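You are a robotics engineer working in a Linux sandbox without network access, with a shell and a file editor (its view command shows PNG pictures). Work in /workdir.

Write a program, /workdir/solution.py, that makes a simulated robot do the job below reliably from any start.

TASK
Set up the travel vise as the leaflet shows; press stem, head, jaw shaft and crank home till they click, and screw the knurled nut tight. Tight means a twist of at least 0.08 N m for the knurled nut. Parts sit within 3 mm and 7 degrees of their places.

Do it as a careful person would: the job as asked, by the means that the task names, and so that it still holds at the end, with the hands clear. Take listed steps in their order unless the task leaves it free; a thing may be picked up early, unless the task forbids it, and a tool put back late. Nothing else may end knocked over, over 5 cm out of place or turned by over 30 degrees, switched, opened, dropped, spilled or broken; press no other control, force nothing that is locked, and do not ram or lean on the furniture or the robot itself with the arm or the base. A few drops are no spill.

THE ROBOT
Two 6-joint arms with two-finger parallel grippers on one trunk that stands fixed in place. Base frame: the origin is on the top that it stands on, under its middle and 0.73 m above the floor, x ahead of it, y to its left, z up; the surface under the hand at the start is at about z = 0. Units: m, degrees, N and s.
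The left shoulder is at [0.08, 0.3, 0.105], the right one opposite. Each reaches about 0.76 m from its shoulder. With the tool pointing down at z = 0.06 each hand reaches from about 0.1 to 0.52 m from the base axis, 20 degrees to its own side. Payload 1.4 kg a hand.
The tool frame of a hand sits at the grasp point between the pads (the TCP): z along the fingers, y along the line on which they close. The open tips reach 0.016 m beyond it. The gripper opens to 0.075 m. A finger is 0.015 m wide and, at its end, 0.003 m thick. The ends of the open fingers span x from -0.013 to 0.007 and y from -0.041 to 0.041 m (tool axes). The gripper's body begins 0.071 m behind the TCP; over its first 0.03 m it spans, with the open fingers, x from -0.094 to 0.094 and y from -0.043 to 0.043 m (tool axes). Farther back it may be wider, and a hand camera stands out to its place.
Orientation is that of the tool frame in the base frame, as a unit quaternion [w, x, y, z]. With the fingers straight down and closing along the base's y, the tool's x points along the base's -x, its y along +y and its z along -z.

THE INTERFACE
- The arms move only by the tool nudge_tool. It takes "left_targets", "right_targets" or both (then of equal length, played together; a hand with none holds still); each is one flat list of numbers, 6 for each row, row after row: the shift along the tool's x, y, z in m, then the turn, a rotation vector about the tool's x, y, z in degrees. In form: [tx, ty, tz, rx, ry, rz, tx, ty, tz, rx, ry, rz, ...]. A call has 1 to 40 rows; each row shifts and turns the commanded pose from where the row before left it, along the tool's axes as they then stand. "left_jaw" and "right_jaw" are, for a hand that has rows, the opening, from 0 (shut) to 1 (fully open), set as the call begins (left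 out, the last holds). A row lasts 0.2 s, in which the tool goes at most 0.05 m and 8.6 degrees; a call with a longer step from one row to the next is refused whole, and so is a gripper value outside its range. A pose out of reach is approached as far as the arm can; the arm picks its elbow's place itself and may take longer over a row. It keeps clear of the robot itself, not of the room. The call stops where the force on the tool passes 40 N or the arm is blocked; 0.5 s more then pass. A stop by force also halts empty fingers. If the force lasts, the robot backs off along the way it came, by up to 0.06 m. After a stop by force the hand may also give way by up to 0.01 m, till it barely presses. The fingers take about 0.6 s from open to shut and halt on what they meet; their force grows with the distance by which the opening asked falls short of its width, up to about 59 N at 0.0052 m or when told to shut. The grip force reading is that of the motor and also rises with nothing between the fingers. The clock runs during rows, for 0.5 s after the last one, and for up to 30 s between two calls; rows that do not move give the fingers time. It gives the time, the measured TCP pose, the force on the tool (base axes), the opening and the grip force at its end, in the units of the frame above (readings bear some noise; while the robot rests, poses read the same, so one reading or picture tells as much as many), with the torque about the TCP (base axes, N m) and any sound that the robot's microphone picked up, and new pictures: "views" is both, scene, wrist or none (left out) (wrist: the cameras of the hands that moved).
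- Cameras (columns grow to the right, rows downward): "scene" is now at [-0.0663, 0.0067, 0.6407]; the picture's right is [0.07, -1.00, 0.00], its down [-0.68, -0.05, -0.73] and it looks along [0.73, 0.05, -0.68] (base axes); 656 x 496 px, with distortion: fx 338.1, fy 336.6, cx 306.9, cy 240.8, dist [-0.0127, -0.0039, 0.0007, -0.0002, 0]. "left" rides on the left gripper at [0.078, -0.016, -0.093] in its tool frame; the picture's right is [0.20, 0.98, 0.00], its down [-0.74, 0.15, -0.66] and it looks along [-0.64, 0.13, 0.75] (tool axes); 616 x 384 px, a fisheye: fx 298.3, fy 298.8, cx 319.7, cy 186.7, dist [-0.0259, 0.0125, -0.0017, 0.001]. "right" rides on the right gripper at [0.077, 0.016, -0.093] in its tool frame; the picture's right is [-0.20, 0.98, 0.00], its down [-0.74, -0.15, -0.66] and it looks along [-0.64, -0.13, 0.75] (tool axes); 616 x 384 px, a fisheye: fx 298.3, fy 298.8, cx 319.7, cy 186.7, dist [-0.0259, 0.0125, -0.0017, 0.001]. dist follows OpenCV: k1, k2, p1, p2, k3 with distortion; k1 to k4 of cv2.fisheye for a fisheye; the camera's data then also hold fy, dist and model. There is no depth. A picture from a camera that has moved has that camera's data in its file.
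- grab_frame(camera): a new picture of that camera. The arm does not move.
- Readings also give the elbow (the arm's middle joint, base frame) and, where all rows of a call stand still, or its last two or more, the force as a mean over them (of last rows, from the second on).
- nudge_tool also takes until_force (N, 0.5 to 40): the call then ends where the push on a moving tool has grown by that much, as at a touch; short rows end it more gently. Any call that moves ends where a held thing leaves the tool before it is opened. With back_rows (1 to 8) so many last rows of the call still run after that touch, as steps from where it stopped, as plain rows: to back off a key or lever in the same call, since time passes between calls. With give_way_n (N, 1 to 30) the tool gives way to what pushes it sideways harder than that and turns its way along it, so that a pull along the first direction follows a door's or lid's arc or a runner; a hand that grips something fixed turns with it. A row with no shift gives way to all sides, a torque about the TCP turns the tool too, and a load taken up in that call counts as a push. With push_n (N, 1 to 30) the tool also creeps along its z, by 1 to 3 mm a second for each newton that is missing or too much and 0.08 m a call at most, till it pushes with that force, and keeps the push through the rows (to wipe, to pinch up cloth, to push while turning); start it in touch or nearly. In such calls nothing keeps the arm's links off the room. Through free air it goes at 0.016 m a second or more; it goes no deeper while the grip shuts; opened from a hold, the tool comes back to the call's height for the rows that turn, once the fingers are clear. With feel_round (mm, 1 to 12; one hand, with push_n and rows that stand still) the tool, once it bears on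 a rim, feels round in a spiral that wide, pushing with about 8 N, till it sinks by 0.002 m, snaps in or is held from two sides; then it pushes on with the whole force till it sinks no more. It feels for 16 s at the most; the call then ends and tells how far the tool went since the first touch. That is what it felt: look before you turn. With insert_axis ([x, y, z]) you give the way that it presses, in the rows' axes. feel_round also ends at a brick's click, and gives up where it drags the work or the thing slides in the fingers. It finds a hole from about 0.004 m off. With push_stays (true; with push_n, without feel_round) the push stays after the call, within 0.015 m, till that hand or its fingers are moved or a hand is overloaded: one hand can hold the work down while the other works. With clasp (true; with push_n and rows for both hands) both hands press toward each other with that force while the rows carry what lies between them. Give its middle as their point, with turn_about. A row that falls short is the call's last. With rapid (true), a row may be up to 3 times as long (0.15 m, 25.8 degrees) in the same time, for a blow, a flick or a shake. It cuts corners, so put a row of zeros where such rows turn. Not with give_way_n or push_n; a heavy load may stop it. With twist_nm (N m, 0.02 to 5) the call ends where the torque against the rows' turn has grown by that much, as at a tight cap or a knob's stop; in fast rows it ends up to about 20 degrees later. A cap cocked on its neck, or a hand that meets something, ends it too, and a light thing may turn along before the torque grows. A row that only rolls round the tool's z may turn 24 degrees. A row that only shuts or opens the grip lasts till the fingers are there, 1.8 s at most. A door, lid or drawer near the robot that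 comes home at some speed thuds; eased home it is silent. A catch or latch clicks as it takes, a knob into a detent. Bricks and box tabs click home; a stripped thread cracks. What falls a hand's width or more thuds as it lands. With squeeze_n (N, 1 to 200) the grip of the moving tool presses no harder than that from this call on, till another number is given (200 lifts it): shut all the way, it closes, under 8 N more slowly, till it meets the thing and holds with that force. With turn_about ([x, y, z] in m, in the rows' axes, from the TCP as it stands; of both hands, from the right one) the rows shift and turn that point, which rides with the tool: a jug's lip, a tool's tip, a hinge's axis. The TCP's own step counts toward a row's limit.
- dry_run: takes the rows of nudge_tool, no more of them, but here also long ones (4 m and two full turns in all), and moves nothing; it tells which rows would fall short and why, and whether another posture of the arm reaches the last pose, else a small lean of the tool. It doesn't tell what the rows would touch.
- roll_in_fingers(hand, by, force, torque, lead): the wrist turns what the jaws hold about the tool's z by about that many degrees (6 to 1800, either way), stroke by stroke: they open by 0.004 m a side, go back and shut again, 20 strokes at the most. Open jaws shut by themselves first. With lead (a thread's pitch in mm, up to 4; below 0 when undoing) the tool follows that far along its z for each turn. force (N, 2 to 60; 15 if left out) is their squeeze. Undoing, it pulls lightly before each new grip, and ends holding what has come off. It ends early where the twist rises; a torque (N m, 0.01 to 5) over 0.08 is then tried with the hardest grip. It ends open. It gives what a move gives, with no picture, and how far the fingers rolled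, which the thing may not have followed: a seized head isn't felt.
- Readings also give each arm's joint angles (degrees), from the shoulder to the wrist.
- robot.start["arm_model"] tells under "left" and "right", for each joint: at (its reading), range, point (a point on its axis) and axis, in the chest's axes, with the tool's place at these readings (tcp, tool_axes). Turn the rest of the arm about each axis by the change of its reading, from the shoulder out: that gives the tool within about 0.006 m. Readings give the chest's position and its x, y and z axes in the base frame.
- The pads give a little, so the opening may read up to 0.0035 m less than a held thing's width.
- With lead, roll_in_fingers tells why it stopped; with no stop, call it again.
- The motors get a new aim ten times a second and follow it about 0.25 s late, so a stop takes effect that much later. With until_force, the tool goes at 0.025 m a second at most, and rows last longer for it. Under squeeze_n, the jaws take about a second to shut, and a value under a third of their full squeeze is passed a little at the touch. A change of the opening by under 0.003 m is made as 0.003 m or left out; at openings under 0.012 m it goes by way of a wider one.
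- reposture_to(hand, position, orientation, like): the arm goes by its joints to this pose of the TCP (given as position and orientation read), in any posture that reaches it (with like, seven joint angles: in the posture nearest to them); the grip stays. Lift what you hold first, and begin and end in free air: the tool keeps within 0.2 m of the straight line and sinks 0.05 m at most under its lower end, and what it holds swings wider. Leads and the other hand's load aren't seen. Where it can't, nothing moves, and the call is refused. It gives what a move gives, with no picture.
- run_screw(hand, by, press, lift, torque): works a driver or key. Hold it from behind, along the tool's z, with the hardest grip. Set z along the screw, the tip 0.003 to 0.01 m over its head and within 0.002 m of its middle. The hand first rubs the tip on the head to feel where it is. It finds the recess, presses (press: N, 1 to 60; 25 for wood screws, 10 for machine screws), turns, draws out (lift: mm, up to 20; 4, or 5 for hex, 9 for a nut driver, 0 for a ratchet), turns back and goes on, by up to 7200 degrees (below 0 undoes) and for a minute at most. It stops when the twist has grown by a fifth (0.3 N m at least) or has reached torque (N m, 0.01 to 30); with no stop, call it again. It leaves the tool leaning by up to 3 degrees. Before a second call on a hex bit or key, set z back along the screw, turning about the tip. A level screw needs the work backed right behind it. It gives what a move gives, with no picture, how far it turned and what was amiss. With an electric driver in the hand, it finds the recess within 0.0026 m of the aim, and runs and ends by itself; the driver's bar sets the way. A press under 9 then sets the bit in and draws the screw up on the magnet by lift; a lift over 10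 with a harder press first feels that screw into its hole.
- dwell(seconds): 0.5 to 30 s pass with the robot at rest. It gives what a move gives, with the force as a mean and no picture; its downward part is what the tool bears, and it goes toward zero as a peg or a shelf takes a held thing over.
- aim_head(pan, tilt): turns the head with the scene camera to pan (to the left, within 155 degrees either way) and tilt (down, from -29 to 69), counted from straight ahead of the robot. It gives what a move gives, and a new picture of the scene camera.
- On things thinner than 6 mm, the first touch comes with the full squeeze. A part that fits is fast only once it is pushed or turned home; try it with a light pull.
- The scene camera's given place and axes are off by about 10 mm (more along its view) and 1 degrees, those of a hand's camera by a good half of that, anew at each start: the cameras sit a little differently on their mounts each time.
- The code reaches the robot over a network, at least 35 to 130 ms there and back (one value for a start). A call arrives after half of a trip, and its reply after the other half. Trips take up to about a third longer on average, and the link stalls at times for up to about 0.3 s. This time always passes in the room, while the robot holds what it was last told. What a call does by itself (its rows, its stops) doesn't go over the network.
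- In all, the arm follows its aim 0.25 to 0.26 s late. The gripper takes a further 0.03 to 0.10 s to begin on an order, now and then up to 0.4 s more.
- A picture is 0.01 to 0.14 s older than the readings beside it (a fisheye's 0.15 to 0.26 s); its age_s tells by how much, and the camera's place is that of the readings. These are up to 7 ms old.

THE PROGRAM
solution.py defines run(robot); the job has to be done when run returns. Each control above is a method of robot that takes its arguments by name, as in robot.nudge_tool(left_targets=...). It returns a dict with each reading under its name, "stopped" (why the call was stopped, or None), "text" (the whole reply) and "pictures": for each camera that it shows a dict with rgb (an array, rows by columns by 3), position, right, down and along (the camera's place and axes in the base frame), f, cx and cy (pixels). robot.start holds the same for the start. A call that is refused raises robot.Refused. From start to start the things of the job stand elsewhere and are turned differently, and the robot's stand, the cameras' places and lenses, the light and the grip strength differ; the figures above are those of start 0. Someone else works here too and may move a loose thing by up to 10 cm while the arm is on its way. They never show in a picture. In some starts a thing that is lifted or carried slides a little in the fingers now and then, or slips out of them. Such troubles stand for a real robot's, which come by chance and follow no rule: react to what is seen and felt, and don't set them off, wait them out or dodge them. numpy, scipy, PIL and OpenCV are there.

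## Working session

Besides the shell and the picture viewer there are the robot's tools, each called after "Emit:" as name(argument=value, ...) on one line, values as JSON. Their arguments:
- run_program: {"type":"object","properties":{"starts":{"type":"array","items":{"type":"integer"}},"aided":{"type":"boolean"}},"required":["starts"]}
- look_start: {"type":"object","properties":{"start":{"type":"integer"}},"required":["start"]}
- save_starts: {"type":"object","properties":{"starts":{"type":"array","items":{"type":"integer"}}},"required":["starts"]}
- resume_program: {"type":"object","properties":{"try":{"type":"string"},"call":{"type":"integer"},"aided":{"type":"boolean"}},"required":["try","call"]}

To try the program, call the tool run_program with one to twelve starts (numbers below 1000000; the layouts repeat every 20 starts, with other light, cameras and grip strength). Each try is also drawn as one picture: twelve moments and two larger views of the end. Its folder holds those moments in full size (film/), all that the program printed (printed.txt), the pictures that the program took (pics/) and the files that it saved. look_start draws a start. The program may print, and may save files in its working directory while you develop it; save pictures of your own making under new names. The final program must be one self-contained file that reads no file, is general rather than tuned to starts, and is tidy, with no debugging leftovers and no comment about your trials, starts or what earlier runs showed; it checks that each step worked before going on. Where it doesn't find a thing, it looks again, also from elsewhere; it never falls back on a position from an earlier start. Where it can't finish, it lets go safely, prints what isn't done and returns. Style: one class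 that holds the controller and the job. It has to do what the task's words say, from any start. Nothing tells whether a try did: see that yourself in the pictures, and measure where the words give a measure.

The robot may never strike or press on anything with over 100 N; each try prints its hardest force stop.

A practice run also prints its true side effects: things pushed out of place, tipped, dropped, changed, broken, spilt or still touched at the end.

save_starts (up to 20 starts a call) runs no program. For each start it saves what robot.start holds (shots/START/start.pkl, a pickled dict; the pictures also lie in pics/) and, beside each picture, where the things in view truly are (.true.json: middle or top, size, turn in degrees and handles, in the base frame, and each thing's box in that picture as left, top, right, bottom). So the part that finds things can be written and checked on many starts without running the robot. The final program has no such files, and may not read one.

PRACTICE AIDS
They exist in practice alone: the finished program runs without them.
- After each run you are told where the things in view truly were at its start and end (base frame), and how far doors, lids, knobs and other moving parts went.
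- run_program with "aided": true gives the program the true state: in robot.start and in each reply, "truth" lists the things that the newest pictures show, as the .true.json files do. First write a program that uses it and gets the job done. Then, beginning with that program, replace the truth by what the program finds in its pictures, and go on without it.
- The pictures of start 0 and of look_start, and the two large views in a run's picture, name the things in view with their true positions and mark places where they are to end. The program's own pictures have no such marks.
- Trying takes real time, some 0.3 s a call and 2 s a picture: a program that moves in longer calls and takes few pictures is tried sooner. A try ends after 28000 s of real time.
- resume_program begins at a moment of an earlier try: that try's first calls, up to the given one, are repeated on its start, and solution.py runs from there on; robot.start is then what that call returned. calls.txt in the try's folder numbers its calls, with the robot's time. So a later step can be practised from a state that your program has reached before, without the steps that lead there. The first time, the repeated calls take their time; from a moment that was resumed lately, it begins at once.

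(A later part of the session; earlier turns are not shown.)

```bash
cd /workdir; cat src/h_plan.py
```

```text
    def upright(self, hand, tool):
        """A pose, leaned outward about the TCP as far as the wrist needs it to be."""
        arm = self.arms[hand]
        normal = unit(np.cross(Z, tool[:3, 3] - arm.base))
        for degrees in range(0, 60, 2):
            leaned = pose(turn(normal, -degrees)[:3, :3] @ tool[:3, :3], tool[:3, 3])
            if (angles_for(arm.base, leaned) - arm.offset)[3] < arm.limits[1][3] - 3 * DEG:
                return leaned
        return tool

    def aim_camera(self, hand, points, name=None, distance=0.18, slope=0.8, across=0 * X):
        """Brings a hand's camera to where it sees points, looking down by the sine of a slope and across a direction.
        False if there is no such place."""
        arm, mount, middle = self.arms[hand], self.things[EYES[hand]].local, points.mean(0)
        swing = np.arctan2(*(middle - arm.base)[1::-1])
        angles = np.radians(list(itertools.product(range(60, 200, 10), range(-60, 61, 15), range(-90, 91, 30))))
        tools = np.tile(np.eye(4), (len(angles), 1, 1))
        tools[:, :3, :3] = (rotations(Z, swing) @ rotations(Y, angles[:, 0]) @ rotations(X, angles[:, 1])
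                            @ rotations(Z, angles[:, 2]))
        sight = unit(np.array([-0.38, -0.09 * np.sign(mount[1, 3]), 0.92]))
        tools[:, :3, 3] = middle - tools[:, :3, :3] @ (mount[:3, 3] + distance * sight)
        q, sights = angles_for(arm.base, tools), tools[:, :3, :3] @ sight
        costs = self.strain(hand, tools) + 0.2 * np.abs(q - arm.q).sum(1) + 3 * ramp(np.abs(q[:, 0]), 1.4, 2.2)
        costs += 4 * np.abs(sights[:, 2] + slope) + 3 * (unit(sights[:, :2]) @ unit(across[:2])) ** 4
        obstacles, options = self.obstacles(hand) + self.clutter, [(np.inf, None)] * 3
        for k in np.argsort(costs)[:200]:
            if costs[k] < options[2][0] and self.clearance(hand, q[k:k + 1], WIDEST, obstacles) > 0.02:
                eye = tools[k] @ mount
                seen = carry(inverse(eye), points)
                lost = hidden(seen, self.screens(hand, name, eye)) | ~in_picture(arm.lens, seen)
                options = sorted(options + [(costs[k] + 6 * lost.mean(), k)], key=lambda option: option[0])
        for cost, k in options[:3]:
            path = cost < np.inf and self.way_to(hand, q[k], WIDEST)
            if path:
                self.follow(hand, path, WIDEST)
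                return True
        return False

    def seats(self, name):
        """The poses in which a part may sit in the vise."""
        if name == 'pedestal':
            return [self.site]
        fit = FITS[name]
        parent = self.world(fit.parent) if fit.parent in self.done else self.seats(fit.parent)[0]
        return [parent @ seat for seat in fit.seats]

    def room_on_table(self, name, places, keep_site_free=True):
        """How far a part at each of these poses is from all else on the table."""
        shape = LOAD_BALLS[name]
        spheres = np.concatenate([shape[:, :3] @ places[:, :3, :3].transpose(0, 2, 1) + places[:, None, :3, 3],
                                  np.broadcast_to(shape[:, 3:], (len(places), len(shape), 1))], -1)
        solids = [(self.shape(other).solids, self.world(other)) for other in self.bodies()
                  if other != name and self.things[other].parent not in HANDS]
        solids += [item[:2] for item in self.clutter] + [(MAST, np.eye(4))] + keep_site_free * [(WORK_ROOM, self.site)]
        solids += [(LINKS[hand][0], shift(arm.base)) for hand, arm in self.arms.items()]
        return np.min([distance_to(*item, spheres, 0.04) for item in solids], axis=0)

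    def stages(self, name):
        """Free poses on the table at which a part can be set down, with a cost for being near other things."""
        look, middle = LOOKS[name], MODELS[name].middle
        stances = look.stances if look.stances[0].stand is None else look.knocked
        places = np.array([shift([x, y, 0]) @ turn(Z, yaw) @ shift(-carry(stance.pose, middle) * [1, 1, 0]) @ stance.pose
                           for x in np.arange(0.17, 0.43, 0.05) for y in np.arange(-0.25, 0.21, 0.05)
                           for stance in stances for yaw in range(0, look.period if stance.pose[2, 2] > 0.9 else 360, 30)])
        room = self.room_on_table(name, places)
        chosen = np.argsort(self.random.uniform(0, 0.004, len(room)) - room)[:300]
        chosen = chosen[room[chosen] > 0.012]
        return places[chosen], ramp(room[chosen], 0.04, 0.01)

    def passable(self, name, hand, k, tool, back, more=()):
        """The opening with which the hand can take or leave a part at a tool pose, or None. It carries it as far as
        back, and keeps clear of some more obstacles."""
        grips, base = GRIPS[name], self.arms[hand].base
        obstacles = self.obstacles(hand, (name, other_hand(hand))) + self.clutter + list(more)
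        q = angles_for(base, np.array([shift(t * back) @ tool for t in (0, 0.3, 0.6, 1)]))
        if self.clearance(hand, q, grips.widths[k], obstacles).min() < -1 * MM:
            return None
        q = angles_for(base, np.array([self.upright(hand, tool @ shift(-t * HOVER * Z)) for t in (0, 0.3, 0.6, 1)]))
        obstacles.append((MODELS[name].solids, tool @ inverse(grips.poses[k]), 0))
        for extra, needed in ((0.024, 3 * MM), (0.016, 1 * MM), (0.012, -1 * MM)):
            rooms = self.clearance(hand, q, min(grips.widths[k] + extra, WIDEST), obstacles, floor=needed + 1 * MM)
            if rooms.min() > needed and rooms[-1] > 4 * MM:
                return min(grips.widths[k] + extra, WIDEST)
        return None

    def grip_costs(self, name, tools, back):
        """The cost of each hand for tool poses (by place and grip) from which it moves back by a vector."""
        tips = tools[..., 2, 3] + 0.016 * tools[..., 2, 2] - np.abs(tools[..., 2, 1]) * (GRIPS[name].widths / 2 + 0.008)
        low = np.where(tips - 5 * MM * np.abs(tools[..., 2, 0]) + 2 * MM * tools[..., 2, 0] < 1.5 * MM, np.inf, 0)
        return np.stack([low + self.strain(hand, tools) + 0.5 * self.strain(hand, shift(back) @ tools)
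                         for hand in HANDS], -2)

    def handling(self, name, places, back=LIFT * Z, lean=None):
        """The tool poses and costs of all grips on a part at these places. With a lean, the part is turned by that
        about the line of the pads and stands on an edge."""
        poses = GRIPS[name].poses
        tools = places[:, None] @ (poses @ shift(PAD) @ turn(Y, lean or 0) @ shift(-PAD))
        if lean:
            heights = np.einsum('pki,kij->pkj', tools[..., 2, :], np.linalg.inv(poses))
            tools[..., 2, 3] -= (heights[..., :3] @ HULLS[name].T).min(-1) + heights[..., 3]
        return Record(tools=tools, back=back, costs=self.grip_costs(name, tools, back), openings={})

    def plan(self, name, aside=False):
        """The first of the cheapest moves that bring a part to its seat: the hand, the grip, the opening, and either
        the seat's number or the place on the table where it is to be gripped anew."""
        grips, fit, seats = GRIPS[name], FITS.get(name), np.array(self.seats(name))
        first = self.handling(name, self.world(name)[None])
        last = self.handling(name, seats, seats[0, :3, :3] @ -fit.way * (fit.travel + 0.012) if fit else LIFT * Z)
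        first.costs += grips.costs
        last.costs += self.fitting_costs(name, seats)
        takes, leaves = None, []

        def least(costs):
            return tuple(np.unravel_index(np.argmin(costs), costs.shape))

        def holds(step, index):
            place, hand, k = index
            if index not in step.openings:
                step.openings[index] = self.passable(name, HANDS[hand], k, step.tools[place, k], step.back)
            if step.openings[index] is None:
                step.costs[index] = np.inf
            return step.openings[index]

        for _ in range(1200):
            held, lying = [np.minimum(last.costs.min(0), 20 if aside else np.inf)], [None]
            if takes is None and (aside or (first.costs + held[0]).min() > REGRIP + 1.5):
                stages, crowding = self.stages(name)
                takes = self.handling(name, stages)
                takes.costs += grips.costs
                for lean in range(-LEANS.get(name, 0), LEANS.get(name, 0) + 1, 10):
                    leaves.append(self.handling(name, stages, lean=lean))
                    leaves[-1].costs += crowding[:, None, None] + REGRIP + abs(lean) / 8
            if takes:
                leaving = np.minimum.reduce([leave.costs for leave in leaves])
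                for _ in range(3):
                    lying.append((takes.costs + held[-1]).min((1, 2)))
                    held.append((leaving + lying[-1][:, None, None]).min(0))
            totals = first.costs + held
            totals[0] += np.inf if aside else 0
            regrips, hand, k = least(totals)
            if totals.min() == np.inf:
                break
            steps = [(first, (0, hand, k))]
            for left in range(regrips, 0, -1):
                index = (np.argmin(leaving[:, hand, k] + lying[left]), hand, k)
                hand, k = least(takes.costs[index[0]] + held[left - 1])
                steps += [(min(leaves, key=lambda leave: leave.costs[index]), index), (takes, (index[0], hand, k))]
            steps.append((last, (np.argmin(last.costs[:, hand, k]), hand, k)))
            if all([holds(*step) for step in steps[:2 if aside else None]]):
                step, (place, hand, k) = steps[1]
                return Record(hand=HANDS[hand], grip=k, opening=holds(*steps[0]), seat=place if step is last else None,
                              place=step.tools[place, k] @ inverse(grips.poses[k]), cost=totals.min())
        raise RuntimeError(f'no grip on the {name} was found')

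    def fitting_costs(self, name, seats):
        """What speaks against each grip for putting a part in its seat: a finger that is in the way, a hand that leaves
        no room for the bracing one, or a wrist that can't turn the nut to and fro."""
        poses = GRIPS[name].poses
        costs = np.zeros((len(seats), 2, len(poses)))
        if name in FITS:
            costs[..., np.abs(poses[:, :3, 1] @ FITS[name].way) > 0.9] = np.inf
        if name in BRACING:
            lean, least = np.arcsin(np.clip(poses[:, :3, 2] @ FITS[name].way, -1, 1)) / DEG, BRACING[name].lean
            costs += np.where(lean < least, np.inf, ramp(lean, least + 15, least))
            costs += 3 * np.abs((seats[:, None] @ poses)[:, None, :, 2, 1])
            costs[:, HANDS.index(BRACING[name].hand)] = np.inf
        if name == 'nut':
            costs += np.where(poses[:, 2, 2] > -0.92, np.inf, 0)
            for angle in (-STROKE / 2, STROKE / 2):
                costs += self.handling(name, seats @ turn(Z, angle), FITS[name].travel * Z).costs
        return costs
```

```bash
cd /workdir; cat src/i_act.py
```

```text
    # ------------------------------------------------------------ finding

    def nearest_hands(self, point):
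        """The free hands, the nearest first."""
        return sorted((hand for hand in HANDS if not self.held(hand) and hand != self.helper),
                      key=lambda hand: np.linalg.norm(self.arms[hand].base - point))

    def visit(self, points, name=None, distance=0.18):
        """Brings a free hand's camera to where it sees points. Gives the hand, or None."""
        hands = self.nearest_hands(points.mean(0))
        for attempt, hand in enumerate(hands[:1] + hands):
            if attempt and other_hand(hand) in hands:
                self.park(other_hand(hand))
            if self.aim_camera(hand, points, name, distance):
                return hand
        return None

    def confirm(self, name, knocked=False):
        """Looks closely at the place where a part is thought to be, and follows it if it lies farther off."""
        shape, first = MODELS[name], carry(self.world(name), LOOKS[name].anchor)
        for _ in range(3):
            point = carry(self.world(name), LOOKS[name].anchor)
            hand = self.visit(carry(self.world(name), shape.spots[::6]), name, 0.16 + shape.radius)
            view = hand and self.look(hand)
            if not (hand and any(self.spot(view, hand, name, point, reach, knocked) for reach in (0.06, 0.17))):
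                break
            if np.linalg.norm(carry(self.world(name), LOOKS[name].anchor) - point) < 0.04:
                self.things[name].rough = False
                return True
        self.misleading.append((name, first))
        self.forget(name)
        return False

    def outlooks(self, name):
        """Pictures in which to look for a lost part: from above, then from the hands all over the table."""
        for hand in self.nearest_hands(0 * X):
            self.park(hand)
        for _ in range(2):
            yield 'scene', self.picture('scene')
        for x, y in itertools.product((0.2, 0.36, 0.52), (0, -0.18, 0.18, -0.36, 0.34)):
            hand = self.visit(np.array([[x, y, 0]]), distance=0.28)
            if hand:
                yield hand, self.look(hand)

    def find(self, name):
        """Makes sure of where a part is."""
        knocked = name in self.fumbled
        if name in self.things and (not self.things[name].rough or self.confirm(name, knocked)):
            return
        for camera, view in self.outlooks(name):
            if self.spot(view, camera, name, knocked=knocked) and self.confirm(name, knocked):
                return
        self.misleading = []
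        self.fumbled.add(name)
        raise RuntimeError(f'the {name} was not found')

    # ------------------------------------------------------------ taking and leaving

    def withdraw(self, hand):
        """Draws a hand back along its fingers."""
        self.glide(hand, self.upright(hand, self.world(hand) @ shift(-HOVER * Z)), 0.008, gain=0)

    def missing(self, view, name):
        """Whether a part should show in a picture and doesn't, nor anything that is joined to it. If so, it has to be
        looked for anew."""
        whole = self.done if name in self.done else [name]
        verdicts = [view.seen.get(part) for part in whole]
        if False in verdicts and True not in verdicts:
            self.things[whole[0]].rough = True
        return self.things[whole[0]].rough

    def reach_for(self, hand, name, grip, opening):
        """Brings the open fingers round a part. False if it is not where it was."""
        planned = self.world(name)
        self.travel(hand, self.upright(hand, planned @ grip @ shift(-HOVER * Z)), opening)
        for back in (HOVER, HOVER / 2):
            self.settle(hand, self.upright(hand, self.world(name) @ grip @ shift(-back * Z)), 2 * MM, 3)
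            if self.missing(self.look(hand, name), name):
                return False
            if np.greater(gap(planned @ grip, self.world(name) @ grip), (0.012, 10 if name != 'nut' else 180)).any():
                return False
        self.glide(hand, self.world(name) @ grip @ shift(-4 * MM * Z), 0.005)
        self.settle(hand, self.world(name) @ grip)
        return True

    def shut(self, hand, width, force=200):
        """Grips something of a width; if the fingers find something else, they open again and withdraw."""
        opening = self.arms[hand].opening
        self.set_jaw(hand, 0, squeeze_n=force)
        if -4.5 * MM < self.arms[hand].opening - width < 2 * MM:
            return True
        self.set_jaw(hand, opening)
        self.withdraw(hand)
        return False

    def pick(self, name, move):
        """Grips a part and lifts it. False if it was not where it was thought to be."""
        hand, grip, width = move.hand, GRIPS[name].poses[move.grip], GRIPS[name].widths[move.grip]
        if not self.reach_for(hand, name, grip, move.opening):
            return False
        miss = (inverse(self.world(name) @ grip) @ self.world(hand))[:3, 3] * [1, 0, 1]
        if not self.shut(hand, width):
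            self.things[name].rough = True
            return False
        pads, droop = adjoint(grip @ shift(PAD)), 6 if name == 'pedestal' else 1.5
        self.attach(name, hand, inverse(grip @ shift(miss)), pads @ spread(droop, [0.8, 0.4, 0.8]) @ pads.T)
        self.arms[hand].burden = WEIGHTS.get(name, 0.3)
        self.glide(hand, shift(LIFT * Z) @ self.world(hand), 0.006)
        self.check_hold(hand, name)
        return True

    def check_hold(self, hand, name, *others):
        if self.arms[hand].opening < 1 * MM or self.look(hand, name, *others).seen[name] is False:
            raise RuntimeError(f'the {name} does not sit in the fingers as it should')

    def let_go(self, hand, extra=0.016):
        width = self.arms[hand].opening
        self.set_jaw(hand, width + 0.006)
        self.set_jaw(hand, width + extra)

    def put(self, name, move):
        """Sets a held part down on the table."""
        hand = move.hand

        def tool(height):
            return shift(height * Z) @ move.place @ inverse(self.things[name].local)
        self.travel(hand, tool(LIFT))
        self.settle(hand, tool(0.012), 1.5 * MM)
        self.check_hold(hand, name)
        self.settle(hand, tool(0.006), 1.5 * MM)
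        for height in np.arange(4, -9, -1.5) * MM:
            self.glide(hand, tool(height), gain=0)
            if self.world(hand)[2, 3] - tool(height)[2, 3] > 3.5 * MM:
                break
        self.arms[hand].burden = 0
        self.glide(hand, shift(-2 * MM * Z) @ self.world(hand), gain=0)
        place = self.world(name)
        self.let_go(hand)
        self.lay(name, place, 3, 2)
        self.withdraw(hand)
        self.things[name].rough = not self.look(hand, name).seen[name]

    def fetch(self, name, aside=False):
        """Takes a part with a grip in which it can go to its seat, or only puts it aside. Gives the move."""
        for _ in range(8):
            self.find(name)
            move = self.plan(name, aside)
            if self.pick(name, move):
                if move.seat is not None:
                    return move
                self.put(name, move)
                if aside:
                    return move
        raise RuntimeError(f'the {name} could not be taken')

    # ------------------------------------------------------------ fitting

    def offset(self, name, seat):
        """Where the mouth of a part is, from its place when the part sits in its seat."""
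        fit = FITS[name]
        return carry(inverse(self.world(fit.parent) @ seat) @ self.world(name), fit.mouth) - fit.mouth

    def depth(self, name, seat):
        """How far a part still has to go."""
        return -self.offset(name, seat) @ FITS[name].way

    def holding(self, name, seat, depth, aside=0 * X, wiggle=0):
        """The tool's pose that holds a part at this depth before its seat; wiggles tip and turn it about its mouth."""
        fit = FITS[name]
        tip = turn(turn(fit.way, 145 * wiggle)[:3, :3] @ Y, 2 * (wiggle > 0)) @ turn(fit.way, (0, 2, -2)[wiggle % 3])
        return (self.world(fit.parent) @ seat @ shift(fit.mouth + aside - depth * fit.way) @ tip @ shift(-fit.mouth)
                @ inverse(self.things[name].local))

    def pushing(self, hand, tool, force):
        """The command that holds a pose and pushes with a force at the pads."""
        return self.command_for(hand, tool) + self.give(hand, self.angles(hand), force, PAD)

    def push(self, hand, tool, force, rows=2):
        """Holds a pose and pushes; a hand that steadies the vise pushes back."""
        aims = {hand: self.pushing(hand, tool, force)}
        if self.steady_aim is not None:
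            aims[self.helper] = self.steady_aim + self.give(self.helper, self.angles(self.helper), -force, PAD)
        rows = max(rows, *(int(np.abs(aim - self.arms[h].aim).max() / (3 * DEG)) + 1 for h, aim in aims.items()))
        self.drive({h: np.linspace(self.arms[h].aim, aim, rows + 1)[1:] for h, aim in aims.items()})

    def way(self, name):
        return self.world(FITS[name].parent)[:3, :3] @ FITS[name].way

    def feed(self, name, seat, until, step, most):
        """Moves a held part on toward its seat. Where it catches, the push grows to a force and it is wiggled."""
        hand, force, stalls, depth = self.things[name].parent, 0, 0, self.depth(name, seat)
        while depth > until and stalls < (2 if depth < HOME else most + 2):
            self.push(hand, self.holding(name, seat, depth - step, wiggle=max(stalls - 2, 0)), force * self.way(name))
            if depth - self.depth(name, seat) > 0.8 * MM:
                depth, stalls, force = self.depth(name, seat), 0, max(force - 0.5, 0)
            else:
                stalls, force = stalls + 1, min(force + 1, most)
        return depth

    def seek(self, name, seat, until):
        """Rubs a held part round the mouth of its place in a growing spiral, till it drops in."""
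        hand, fit, depth = self.things[name].parent, FITS[name], self.depth(name, seat)
        middle, radius, offset = 0 * X, 1.5 * MM, self.offset(name, seat)
        for angles in np.arange(0, 10 * 360, 30).reshape(-1, 4):
            lead, roll = min(depth, self.depth(name, seat)) - 2 * MM, 3 * np.sin(angles[0] * 0.4 * DEG)
            tools = [self.holding(name, seat @ turn(fit.way, roll), lead, middle + radius * aside)
                     for aside in around(fit.way, Y, angles)]
            self.drive({hand: [self.pushing(hand, tool, self.way(name)) for tool in tools]})
            before, offset = offset, self.offset(name, seat)
            aside = offset - (offset @ fit.way) * fit.way
            if self.depth(name, seat) < max(until, depth - 2.5 * MM) or np.linalg.norm(aside) > 6 * MM:
                return
            middle = middle - 0.3 * aside
            radius += (0.25 if np.linalg.norm(offset - before) > 1.5 * MM else 0.7) * MM
            if radius > 0.013:
                return

    def centre(self, name, seat):
        """Takes into the filter that the mouth of a held part is in its place."""
        fit = FITS[name]
        sideways = (np.eye(3) - np.outer(fit.way, fit.way)) / (0.6 * MM)
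        rows = sideways @ np.c_[-skew(fit.mouth), np.eye(3)]
        self.loosen(name, spread(0, 1.5))
        self.update(self.relative(name, fit.parent), rows.T @ rows, -rows.T @ sideways @ self.offset(name, seat))

    def watch(self, name, seat, slope, across):
        """Brings the free hand's camera to where it sees a held part and its place."""
        hand, fit = other_hand(self.things[name].parent), FITS[name]
        mouth = carry(self.world(fit.parent) @ seat, fit.mouth - fit.travel * fit.way)
        points = mouth + 0.014 * np.array([Z, -Z, Z / 2, -Z / 2, X / 2, -X / 2, Y / 2, -Y / 2])
        if self.aim_camera(hand, points - 0.012 * self.way(name) * (name in BRACING), None, 0.22, slope, across):
            self.helper = hand

    def brace(self, name, seat):
        """Grips the vise with the free hand, to push back against a part that goes in from the side."""
        hand, part, fit = BRACING[name].hand, BRACING[name].part, FITS[name]
        grips, step = GRIPS[part], self.handling(part, self.world(part)[None], 0 * X)
        way, tools = self.world(fit.parent)[:3, :3] @ fit.way, step.tools[0]
        costs = step.costs[0, HANDS.index(hand)] + grips.costs + 3 * np.abs(tools[:, 2, 1]) + tools[:, :3, 2] @ way
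        costs[np.abs(grips.widths - BRACING[name].width * MM) > MM] = np.inf
        for margin, k in itertools.product((0.018, 0.008), np.argsort(costs)[:min(np.isfinite(costs).sum(), 30)]):
            holder = [(solids, shift(depth * way) @ place, margin) for solids, place in self.arm_solids(other_hand(hand))
                      for depth in (0, self.depth(name, seat))]
            opening = self.passable(part, hand, k, tools[k], 0 * X, holder)
            if opening:
                break
        else:
            raise RuntimeError(f'no hold on the {part} was found')
        self.helper = hand
        if not (self.reach_for(hand, part, grips.poses[k], opening) and self.shut(hand, grips.widths[k])):
            raise RuntimeError(f'the {part} could not be held')
        self.steady_aim = self.arms[hand].aim
        self.loosen('pedestal', table_spread(self.world('pedestal'), 0 * X, 0.5, 0.7, 0.1))

    def dismiss(self):
        """The helping hand lets go of the vise, if it holds it, and goes away."""
        hand, bracing = self.helper, self.steady_aim is not None
        self.helper = self.steady_aim = None
        if bracing:
            self.let_go(hand)
            self.loosen('pedestal', table_spread(self.world('pedestal'), 0 * X, 1, 1.5, 0.1))
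            self.withdraw(hand)
            self.look(hand)
        if hand:
            self.park(hand)

    def align(self, name, seat, distances):
        """Brings a held part in line with its place, a little short of it, till new pictures change nothing."""
        hand, travel = self.things[name].parent, FITS[name].travel
        for distance in distances:
            self.settle(hand, self.holding(name, seat, travel + distance))
            before = self.holding(name, seat, travel)
            self.check_hold(hand, name)
            if self.helper:
                self.look(self.helper)
            if distance == distances[-1] and gap(before, self.holding(name, seat, travel))[0] < 0.6 * MM:
                break

    def engage(self, name, seat):
        """Starts a held part into its place; after a miss it draws back and looks anew."""
        hand, fit = self.things[name].parent, FITS[name]
        inside = fit.travel - 5 * MM
        for _ in range(3):
            self.align(name, seat, (0.012, 0.005, 0.005, 0.005))
            self.settle(hand, self.holding(name, seat, fit.travel + 0.004), 0.6 * MM)
            for distance in (3, 2, 1, 0):
                self.glide(hand, self.holding(name, seat, fit.travel + distance * MM), gain=0.4)
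            if self.feed(name, seat, inside, 2.5 * MM, 2) > inside:
                self.seek(name, seat, inside)
                self.feed(name, seat, inside, 2.5 * MM, 4)
            self.check_hold(hand, name)
            offset = self.offset(name, seat)
            if self.depth(name, seat) < inside + 1.5 * MM and np.linalg.norm(np.cross(offset, fit.way)) < 6 * MM:
                return self.centre(name, seat)
            self.push(hand, self.holding(name, seat, fit.travel + 0.006), 0 * X)
        raise RuntimeError(f'the {name} did not go in')

    def strength(self, hand, way):
        """The hardest push along a way before the command leads the hand too far or the fingers slide."""
        give = self.give(hand, self.angles(hand), way, PAD)
        return min(STRONGEST, 23.5 * DEG / np.abs(give).max())

    def press(self, name, seat):
        """Pushes a part home with a growing force, until it clicks."""
        hand, way, depth = self.things[name].parent, self.way(name), self.depth(name, seat)
        most = min(self.strength(pusher, way) for pusher in (hand, self.helper) if pusher)
        for k, force in enumerate(np.minimum(np.arange(6, 40, 2), most)):
            depth = max(min(depth, self.depth(name, seat) + force * FLEX), 0)
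            self.push(hand, self.holding(name, seat, depth - 2 * MM, wiggle=max(k - 5, 0)), force * way, 3)
            if name in self.clicked:
                break
        self.push(hand, self.holding(name, seat, 0 if name in self.clicked else depth), 0 * X, 5)
        if name not in self.clicked:
            raise RuntimeError(f'the {name} did not click')

    def insert(self, name, move):
        hand, fit = move.hand, FITS[name]
        seat = fit.seats[move.seat]
        self.travel(hand, self.holding(name, seat, fit.travel + 0.012))
        if name in BRACING:
            for slope, across in ((0.9, 0 * X), (0.1, self.way(name))):
                self.watch(name, seat, slope, across)
                self.align(name, seat, (0.012, 0.007))
            self.brace(name, seat)
        else:
            self.watch(name, seat, 0.45, self.world(fit.parent)[:3, 3] - self.world(EYES[hand])[:3, 3])
        self.engage(name, seat)
        if name not in BRACING:
            self.dismiss()
        depth = self.feed(name, seat, 0, 5 * MM, 3 if fit.clicks else 9)
        if fit.clicks:
            self.press(name, seat)
        elif depth > HOME:
            raise RuntimeError(f'the {name} jammed')
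        self.leave(name)

    def leave(self, name):
        """Lets go of a part in the vise and looks whether it sits right."""
        hand, fit = self.things[name].parent, FITS[name]
        self.push(hand, self.world(hand), 0 * X)
        self.let_go(hand)
        self.attach(name, fit.parent, fit.seats[0], spread(3, 1 + 3 * np.abs(fit.way)))
        self.withdraw(hand)
        self.dismiss()
        seen = self.look(hand, name).seen[name]
        self.report(name, fit.seats[0], 0, f'left {seen}')
```

```bash
cd /workdir; cat dev/hooks.py dev/mk.py dev/last.sh dev/env.py dev/m.py dev/z.py; cat src/d_arm.py
```

```text
"""dev wrappers: logging, overlays, checkpoints"""
exec(open("/workdir/dev/env.py").read())
import os
def fmt(t): return np.round(np.asarray(t)*np.r_[[57.3]*3,[1000]*3],1).tolist()
LOG=[None]
def log(*a):
    if LOG[0] is None: LOG[0]=open('log.txt','a')
    print(*a,file=LOG[0],flush=True)
class Spy:
    def __init__(s,r,n=0): s.r=r; s.n=n; s.start=r.start; s.Refused=r.Refused; s.truth=r.start.get('truth'); s.t=0
    def __getattr__(s,k):
        f=getattr(s.r,k)
        def g(**kw):
            rep=f(**kw)
            if k!='dry_run' or True: s.n+=1
            if rep.get('truth') and rep.get('pictures'): s.truth=rep['truth']
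            s.t=rep.get('t',s.t); s.last=rep
            extra=[l for l in rep['text'].split('\n') if any(w in l.lower() for w in('sound','click','thud','reach','stopp','slip','roll','crack','heard','left the'))]
            if extra or rep.get('stopped'): log('   #',s.n,k,rep.get('stopped'),' | '.join(extra)[:400])
            return rep
        return g
class Dev(ViseBuilder):
    npic=0
    def picture(s,c):
        v=super().picture(c); v.n=s.robot.n; s.dump(f'p{v.n:03d}',(c,s.robot.last['pictures'][c])); return v
    def absorb(s,name,eye,fit):
        s.fits=getattr(s,'fits',{}); tw=to_twist(inverse(s.world(name))@s.world(eye)@fit.place); s.fits[name]=f"{name[:4]} {quality(fit)*100:.0f}"; b=inverse(s.world(eye))@s.world(name)@shift(s.shape(name).middle if name not in HANDS else 0*X)
        super().absorb(name,eye,fit); g=gap(b,inverse(s.world(eye))@s.world(name)@shift(s.shape(name).middle if name not in HANDS else 0*X))
        if g[0]>.0005 or g[1]>.7: s.fits[name]+=f' d{g[0]*1000:.1f},{g[1]:.1f}'
    def snap(s,view,camera,tag=''):
        im=cv2.resize(gam(view.rgb[...,::-1],.8),None,fx=2,fy=2,interpolation=cv2.INTER_CUBIC); back=inverse(s.world(EYES[camera]))
        for n in s.bodies():
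            o=outline(view,s.shape(n),back@s.world(n),s.screens(camera,n)); st=getattr(view,'seen',{}).get(n)
            for p in o.pixels: cv2.circle(im,tuple(np.rint((p*2+.5)*16).astype(int)),10,{True:(0,255,0),False:(0,0,255),None:(255,0,255)}[st],-1,cv2.LINE_AA,4)
        if view.fisheye: im=im[::-1,::-1]
        cv2.imwrite(f'o{s.robot.n:03d}_{camera}{tag}.jpg',im)
    def look(s,camera,*a,**k):
        s.fits={}; t=time.time(); v=super().look(camera,*a,**k)
        log(' look',s.robot.n,camera[0],'; '.join(s.fits.values()),'MISS' if False in v.seen.values() else '',[n for n,x in v.seen.items() if x is False] or ''); s.snap(v,camera); return v
    def spot(s,view,camera,name,*a,**k):
        s.fits={}; t=time.time(); r=super().spot(view,camera,name,*a,**k)
        log(' spot',s.robot.n,camera,name,r,s.fits.get(name),s.versus(name),f'{time.time()-t:.1f}s')
        if name=='nut' or camera!='scene': s.snap(view,camera,'s')
        return r
    def versus(s,name):
        if name not in s.things: return ''
        W=s.world(name); c=carry(W,MODELS[name].middle)*1000; out=f'at {np.round(c,1).tolist()} yaw {heading(W):.1f}'
        for t in s.robot.truth or []:
            if t['name']==TRUE.get(name): out+=f" err {np.round(c-np.array(t['centre'])*1000,1).tolist()} tyaw {t['yaw']} tilt {t['tilt']}"
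        return out
    def route(s,hand,goal,*o):
        t=time.time(); p=super().route(hand,goal,*o)
        if p is None or time.time()-t>2: log(' route',hand,p and len(p),f'{time.time()-t:.1f}s')
        return p
    def report(s,name,seat,depth,tag=''):
        d=s.depth(name,seat); f=FITS[name]; a=s.offset(name,seat); a=a[np.abs(f.way)<.5]; r=to_twist(inverse(s.world(f.parent)@seat)@s.world(name))[:3]/DEG
        log(f'  {s.robot.n} {tag} at {d*1000:.1f} side {np.round(a*1000,1).tolist()} rot {np.round(r,1).tolist()}')
    trace=None
    def push(s,hand,tool,force,*a):
        super().push(hand,tool,force,*a)
        if s.trace: s.trace.append(f'{s.depth(*s.trace[0])*1000:.1f}'+(f'/{np.linalg.norm(force):.0f}N' if np.linalg.norm(force)>.4 else ''))
    def traced(s,f,name,seat,*a):
        s.trace=[(name,seat)]
        try: return f(name,seat,*a)
        finally:
            t=s.trace[1:]; s.trace=None; s.report(name,seat,0,f.__name__+' '+' '.join(t if len(t)<14 or f.__name__=='press' else t[:3]+['..']+t[-9:]))
    def feed(s,*a): return s.traced(super().feed,*a)
    def seek(s,*a): return s.traced(super().seek,*a)
    def press(s,*a): return s.traced(super().press,*a)
    def plan(s,name,*a):
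        t=time.time(); m=super().plan(name,*a); T=s.world(name)@GRIPS[name].poses[m.grip]
        log('PLAN',name,m.hand,'grip',m.grip,'seat',m.seat,f'cost {m.cost:.1f} open {m.opening*1000:.0f} q',np.round(angles_for(s.arms[m.hand].base,T)/DEG).tolist(),'->',np.round(angles_for(s.arms[m.hand].base,m.place@GRIPS[name].poses[m.grip])/DEG).tolist(),np.round(m.place[:3,3]*1000).tolist(),f'{time.time()-t:.1f}s'); return m
    def set_jaw(s,hand,o,**k):
        n=s.held(hand); super().set_jaw(hand,o,**k)
        if o==0: log(' jaw',s.robot.n,hand,f'{o*1000:.0f} -> {s.arms[hand].opening*1000:.1f}',s.now[hand+'_grasp_force'])
    def settle(s,hand,tool,*a,**k):
        n=s.robot.n; super().settle(hand,tool,*a,**k); m=to_twist(inverse(tool)@s.world(hand))
        if np.linalg.norm(m[3:])>0.002: log(' settle',n,s.robot.n,fmt(m))
    def dump(s,tag,extra=None):
        d={k:v for k,v in s.__dict__.items() if k!='robot'}; d['now']={k:v for k,v in s.now.items() if k!='pictures'}; d['extra']=extra
        for a in s.arms.values(): a.lens=Record(**{k:getattr(a.lens,k) for k in('focal','centre','dist','fisheye','size')}) if s.robot.n>2 else a.lens
        pickle.dump((s.robot.n,d),open(f'state_{tag}.pkl','wb'))
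    def save(s,tag):
        s.dump(tag); log('== checkpoint',tag,'call',s.robot.n,'t',s.robot.t,'offs',[np.round(a.offset/DEG,1).tolist() for a in s.arms.values()])
def begin(robot,state=None):
    if state is None: return Dev(Spy(robot))
    n,d=pickle.load(open(state,'rb')); j=Dev.__new__(Dev); j.__dict__.update(d); j.robot=Spy(robot,n)
    for k,v in dict(helper=None,steady_aim=None,clicked=set()).items(): j.__dict__.setdefault(k,v)
    for h,a in j.arms.items():
        a.__dict__.setdefault('trail',[])
        if not hasattr(a,'lens'): a.lens=view_of(pickle.load(open('/workdir/shots/0/start.pkl','rb'))['pictures'][h])
    return j

def replay(run,n):
    """offline: state and view at picture n"""
    f=glob.glob(f'/workdir/runs/{run}*/state_p{n:03d}.pkl')[0]; os.chdir('/workdir/v'); LOG[0]=sys.stdout
    j=begin(Record(start={},Refused=Exception),f); return j,j.extra[0],view_of(j.extra[1])
"""mk.py RUN TAG step step ... : writes a dev driver that resumes from a checkpoint"""
import sys,glob,pickle
sys.path.insert(0,'/workdir/dev')
run,tag,*steps=sys.argv[1:]
f=glob.glob(f'/workdir/runs/{run}*/state_{tag}.pkl')[0]
body=''.join(f'        {s}\n' for s in steps)
open('/workdir/solution.py','w').write(f'''import sys; sys.path.insert(0,'/workdir/dev')
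from hooks import *
def run(robot):
    j=begin(robot,'{f}')
    def do(name):
        m=j.fetch(name); j.move=m; j.save(name+'held'); ins(name)
    def ins(name):
        j.insert(name,j.move); j.done.append(name); log(j.versus(name)); j.save(name)
    try:
{body}    except Exception:
        import traceback; log(traceback.format_exc())
''')
from hooks import *
print(f.split('/state')[0].replace('/workdir/',''),'call',pickle.load(open(f,'rb'))[0])
#!/bin/bash
cd /workdir/runs; d=$(ls -d * | tail -1); echo $d $(date +%H:%M); grep -v "^ spot 2 scene" $d/log.txt | cut -c1-${1:-260}
import os; os.environ["OMP_NUM_THREADS"]=os.environ["OPENBLAS_NUM_THREADS"]="1"
import sys,pickle,json,time,glob; sys.path.insert(0,'/workdir/dev')
from show import tile,gam
SRC=''.join(open(f).read() for f in sorted(glob.glob('/workdir/src/[a-y]_*.py')))
_f=f'/tmp/src_{__import__("zlib").crc32(SRC.encode())}.py'; open(_f,'w').write(SRC); exec(compile(SRC,_f,'exec'))
np.set_printoptions(precision=2,suppress=True,linewidth=170)
def overlay(view,items,zoom=4,pad=12,size=None,g=.75,others=()):
    S=[outline(view,s,p,others) for s,p in items]; px=np.vstack([s.pixels for s in S])
    if len(px)==0: return np.zeros((size[1],size[0],3),np.uint8) if size else None
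    lo=px.min(0)-pad;hi=px.max(0)+pad
    if size: zoom=min(size[0]/(hi-lo)[0],size[1]/(hi-lo)[1],8); wh=np.array(size)
    else: wh=((hi-lo)*zoom).astype(int)
    c=(lo+hi)/2; sg=-1 if view.fisheye else 1
    A=np.c_[np.eye(2)*zoom*sg,wh/2-c*zoom*sg]
    im=cv2.warpAffine(gam(view.rgb[...,::-1],g),A,tuple(int(x) for x in wh),flags=cv2.INTER_CUBIC)
    for s in S:
        for p,o in zip(s.pixels,s.outer): cv2.circle(im,tuple(np.rint((A@np.r_[p,1])*16).astype(int)),14,(0,255,0) if o else (255,0,255),-1,cv2.LINE_AA,4)
    return im
TRUE={'pedestal':'vise pedestal','stem':'square stem','sleeve':'brass sleeve','rest':'bobbin rest','screen':'sight screen','head':'vise head','shaft':'jaw shaft','crank':'rotary crank','nut':'knurled nut'}
def true_pose(n,t):
    R=turn(Z,t['yaw'])
    if n=='head': R=R@turn(X,90)
    if n=='shaft': R=R@turn(Z,180)
    if n=='crank': R=R@turn(Z,90)@turn(X,-90)@turn(X,-7.1)
    return shift(t['centre'])@R@shift(-MODELS[n].middle)
"""montage: m.py run n n n ... (overlay numbers)"""
import sys,glob,cv2,numpy as np
import os
if os.path.exists('/workdir/v/a.jpg'): os.remove('/workdir/v/a.jpg')
d=glob.glob(f'/workdir/runs/{sys.argv[1]}*')[0]; ims=[]
for n in sys.argv[2:]:
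    f=sorted(glob.glob(f'{d}/o{int(n):03d}_*.jpg'))
    if not f: continue
    f=f[-1]; im=cv2.imread(f)
    if 'scene' in f: im=cv2.resize(im,(1016,768))[:,108:908]
    else: im=im[:,216:1016]
    im=cv2.resize(im,(600,576),interpolation=cv2.INTER_AREA); cv2.putText(im,n,(5,20),0,.7,(0,255,255),2); ims.append(im)
c=min(3,len(ims)) if len(ims)!=4 else 2
while len(ims)%c: ims.append(ims[0]*0)
cv2.imwrite('/workdir/v/a.jpg',np.vstack([np.hstack(ims[i:i+c]) for i in range(0,len(ims),c)]))
"""zoomed overlay: z.py RUN part zoom n n ..  (raw | overlay) around part's point"""
import sys; sys.path.insert(0,'/workdir/dev')
from hooks import *
run,part,half,*ns=sys.argv[1:]; half=float(half); rows=[]
part,*pt=part.split(':'); pt=np.array([float(x) for x in pt[0].split(',')])*MM if pt else MODELS[part].middle
for n in ns:
    j,c,v=replay(run,int(n)); ViseBuilder.look(j,c,view=v); back=inverse(j.world(EYES[c]))
    P=carry(back@j.world(part),pt); px=project(v,P); z=300/(half*MM/np.linalg.norm(P)*v.focal[0]); sg=-1 if v.fisheye else 1
    A=np.c_[np.eye(2)*z*sg,np.array([300,220])-px*z*sg]
    raw=cv2.warpAffine(gam(v.rgb[...,::-1],.6),A,(600,440),flags=cv2.INTER_CUBIC); im=raw.copy()
    for k,b in enumerate(j.bodies()):
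        if b in LOOKS:
            o=outline(v,j.shape(b),back@j.world(b),j.screens(c,b))
            for p in o.pixels: cv2.circle(im,tuple(np.rint((A@np.r_[p,1])*16).astype(int)),18,[(0,255,0),(255,0,255),(0,255,255)][list(LOOKS).index(b)%3],-1,cv2.LINE_AA,4)
    cv2.putText(raw,n,(5,20),0,.7,(0,255,255),2); rows.append(np.hstack([raw,im]))
cv2.imwrite('/workdir/v/a.jpg',np.vstack(rows))
# ---------------------------------------------------------------- arms

HANDS = ('left', 'right')
JOINTS = [0, 1, 3, 4, 5, 6]
SHOULDER, UPPER_ARM, FOREARM, WRIST = np.array([(20, 0, 105.1), (0, 0, 264), (-60, 0, 245), (0, 0, 73.9)]) * MM
TIP = np.array([44.1, 0, 166.4]) * MM
STIFFNESS = np.array([80, 80, 80, 10, 10, 10.0])


def rotations(axis, angles):
    k = skew(axis)
    angles = np.asarray(angles)[..., None, None]
    return np.eye(3) + np.sin(angles) * k + (1 - np.cos(angles)) * (k @ k)


def chain(base, q):
    """The frames of the six joints and of the tool. The angles may be stacked."""
    frames = np.zeros(q.shape[:-1] + (7, 4, 4))
    rotation, position = np.eye(3), base
    links = zip((0 * X, SHOULDER, UPPER_ARM, FOREARM, WRIST, 0 * X), (Z, Y, Y, Y, X, Z))
    for i, (link, axis) in enumerate(links):
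        position = position + rotation @ link
        rotation = rotation @ rotations(axis, q[..., i] - (i == 4) * np.pi / 2)
        frames[..., i, :3, :3], frames[..., i, :3, 3] = rotation, position
    frames[..., 6, :3, :3], frames[..., 6, :3, 3] = rotation, position + rotation @ TIP
    frames[..., 3, 3] = 1
    return frames


def tool_at(base, q):
    return chain(base, q)[..., 6, :, :]


def angles_for(base, tool):
    """The joint angles that bring the tool to a pose; the elbow is straight where that is too far away."""
    wrist = tool[..., :3, 3] - tool[..., :3, :3] @ TIP - base
    swing = np.arctan2(wrist[..., 1], wrist[..., 0])
    r = rotations(Z, -swing) @ tool[..., :3, :3]
    pitch = np.arctan2(r[..., 0, 2], r[..., 2, 2]) % (2 * np.pi)
    out = np.hypot(wrist[..., 0], wrist[..., 1]) - SHOULDER[0] - WRIST[2] * np.sin(pitch)
    up = wrist[..., 2] - SHOULDER[2] - WRIST[2] * np.cos(pitch)
    a, b = UPPER_ARM[2], np.linalg.norm(FOREARM)
    bend = np.arccos(np.clip((out ** 2 + up ** 2 - a * a - b * b) / (2 * a * b), -1, 1))
    shoulder = np.arctan2(out, up) - np.arctan2(b * np.sin(bend), a + b * np.cos(bend))
    elbow = bend - np.arctan2(FOREARM[0], FOREARM[2])
    return np.stack([swing, shoulder, elbow, pitch - shoulder - elbow, np.arccos(np.clip(r[..., 1, 2], -1, 1)),
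                     np.arctan2(r[..., 1, 0], r[..., 1, 1])], -1)


def jacobian(base, q):
    """The twist of the tool in the base frame for each joint."""
    frames = chain(base, q)[:6]
    axes = np.array([frame[:3, :3] @ axis for frame, axis in zip(frames, (Z, Y, Y, Y, X, Z))])
    return np.c_[axes, np.cross(frames[:, :3, 3], axes)].T


def other_hand(hand):
    return HANDS[hand == 'left']
```

```bash
cd /workdir; ls runs/035_start0 | head -80; cat runs/035_start0/log.txt | cut -c1-260; cat runs/036_start0/log.txt | cut -c1-260; ls /tmp/x*.py; cat /tmp/x.py; cat runs/036_start0/printed.txt | head
```

```text
calls.txt
film
film.png
log.txt
o812_right.jpg
o812_rights.jpg
o818_left.jpg
o821_left.jpg
o831_left.jpg
o840_left.jpg
o841_right.jpg
o847_left.jpg
o848_right.jpg
o866_left.jpg
o867_right.jpg
pics
printed.txt
solution.py
state_nutheld.pkl
state_nuton.pkl
state_p812.pkl
state_p818.pkl
state_p821.pkl
state_p831.pkl
state_p840.pkl
state_p841.pkl
state_p847.pkl
state_p848.pkl
state_p866.pkl
state_p867.pkl
 look 812 r   
 spot 812 right nut True nut 88 d2.6,0.7 at [365.4, -118.7, 6.6] yaw 0.0 err [-7.6, 1.3, -0.4] tyaw -169.0 tilt 0 0.1s
PLAN nut left grip 232 seat 10 cost 0.1 open 42 q [-54.0, 50.0, 56.0, 53.0, 87.0, -9.0] -> [-72.0, 8.0, 87.0, 64.0, 90.0, 1.0] [172.0, -37.0, 145.0] 0.1s
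 look 818 l nut 81 d1.7,1.0  
 look 821 l nut 80 d0.4,2.9  
 jaw 829 left 0 -> 16.7 58.7
 look 831 l nut 77  
== checkpoint nutheld call 831 t 991.4 offs [[-0.5, 0.8, -0.2, 2.3, -2.7, -2.3], [0.2, 0.7, -0.6, 2.0, 0.4, -1.4]]
 look 840 l nut 83; pede 86 d1.0,0.2; scre 73; rest 81; shaf 76 d1.0,0.6; head 70 d0.9,0.3; cran 82 d1.0,1.2  
 look 841 r scre 72 d1.0,0.2; shaf 64; head 73  
 look 847 l nut 79; pede 79; scre 76; rest 82; shaf 81; head 66; cran 85; slee 69  
 look 848 r scre 71; shaf 64; head 71  
  865 feed 7.5 7.2/1N 7.0/2N 6.9/1N 7.0/2N 6.9/2N 6.9/2N at 6.9 side [-0.4, -0.0] rot [0.5, -0.9, -1.8]
 look 866 l pede 78 d1.3,0.2; scre 74; rest 81; shaf 78; head 64; cran 83; slee 71; nut 81  
 look 867 r scre 71; shaf 58; head 73  
  867  at 7.3 side [0.3, -0.1] rot [0.4, -1.2, -1.6]
at [170.9, -36.4, 159.1] yaw 15.7 err [-5.1, 0.6, 0.1] tyaw -158.0 tilt 1
== checkpoint nuton call 867 t 1030.0 offs [[-0.5, 0.8, -0.3, 2.3, -2.7, -2.3], [0.2, 0.6, -0.5, 1.9, 0.4, -1.4]]
   # 871 nudge_tool None heard: thud
 jaw 877 left 0 -> 0.0 0.0
0 7.3(0.3,0.1) T0.01 F0.9 lag0.1 | 7.2(1.5,-0.3) T0.03 F2.3 lag0.2 | 7.1(0.9,-0.6) T0.04 F0.1 lag0.1 | [[0.208, -0.014, 0.019, 133.0, 90]]
 look 878 l pede 68 d0.9,0.1; scre 76; rest 81; shaf 80; head 68; cran 83; slee 76 MISS ['nut']
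 look 879 r scre 71; shaf 59; head 70  
  879  at 7.5 side [1.6, 0.2] rot [0.3, -0.0, 45.1]
== checkpoint x call 879 t 1043.5 offs [[-0.4, 0.8, -0.3, 2.3, -2.7, -2.3], [0.2, 0.6, -0.5, 1.9, 0.4, -1.4]]
/tmp/x.py
def exp(j):
    name='nut'; fit=FITS[name]; m=j.move; hand=m.hand; seat=fit.seats[m.seat]; way=j.way(name)
    def st():
        a=j.arms[hand]; o=j.offset(name,seat)*1000; tw=to_twist(inverse(tool_at(a.base,a.q))@tool_at(a.base,a.aim))[:3]
        return f"{o[2]:.1f}({o[0]:.1f},{o[1]:.1f}) T{j.now[hand+'_ft_torque'][2]:.2f} F{j.now[hand+'_force'][2]:.1f} lag{(j.world(hand)[:3,:3]@tw)@way/DEG:.1f}"
    def at(a,d): return j.holding(name,seat@turn(fit.way,a),d)
    for k in range(8):
        d=j.depth(name,seat); out=[st()]
        for part in (np.linspace(-45,0,7)[1:],np.linspace(0,45,7)[1:]):
            j.drive({hand:[j.pushing(hand,at(a,d-.7*MM),2*way) for a in part]}); out.append(st())
        j.push(hand,j.world(hand),0*X); d=j.depth(name,seat)
        j.set_jaw(hand,0.028); 
        j.drive({hand:[j.command_for(hand,at(a,d)) for a in np.linspace(45,-45,13)[1:]]})
        j.settle(hand,at(-45,d)); 
        if k%2==0: j.robot.grab_frame(camera='right'); out.append(str([t['centre']+[t['yaw'],t['tilt']] for t in j.robot.truth if t['name']=='knurled nut']))
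        j.set_jaw(hand,0,squeeze_n=25)
        log(k,' | '.join(out))
        if j.arms[hand].opening<.012: break
    j.look(hand); j.look('right'); j.report(name,seat,0); j.save('x')
```

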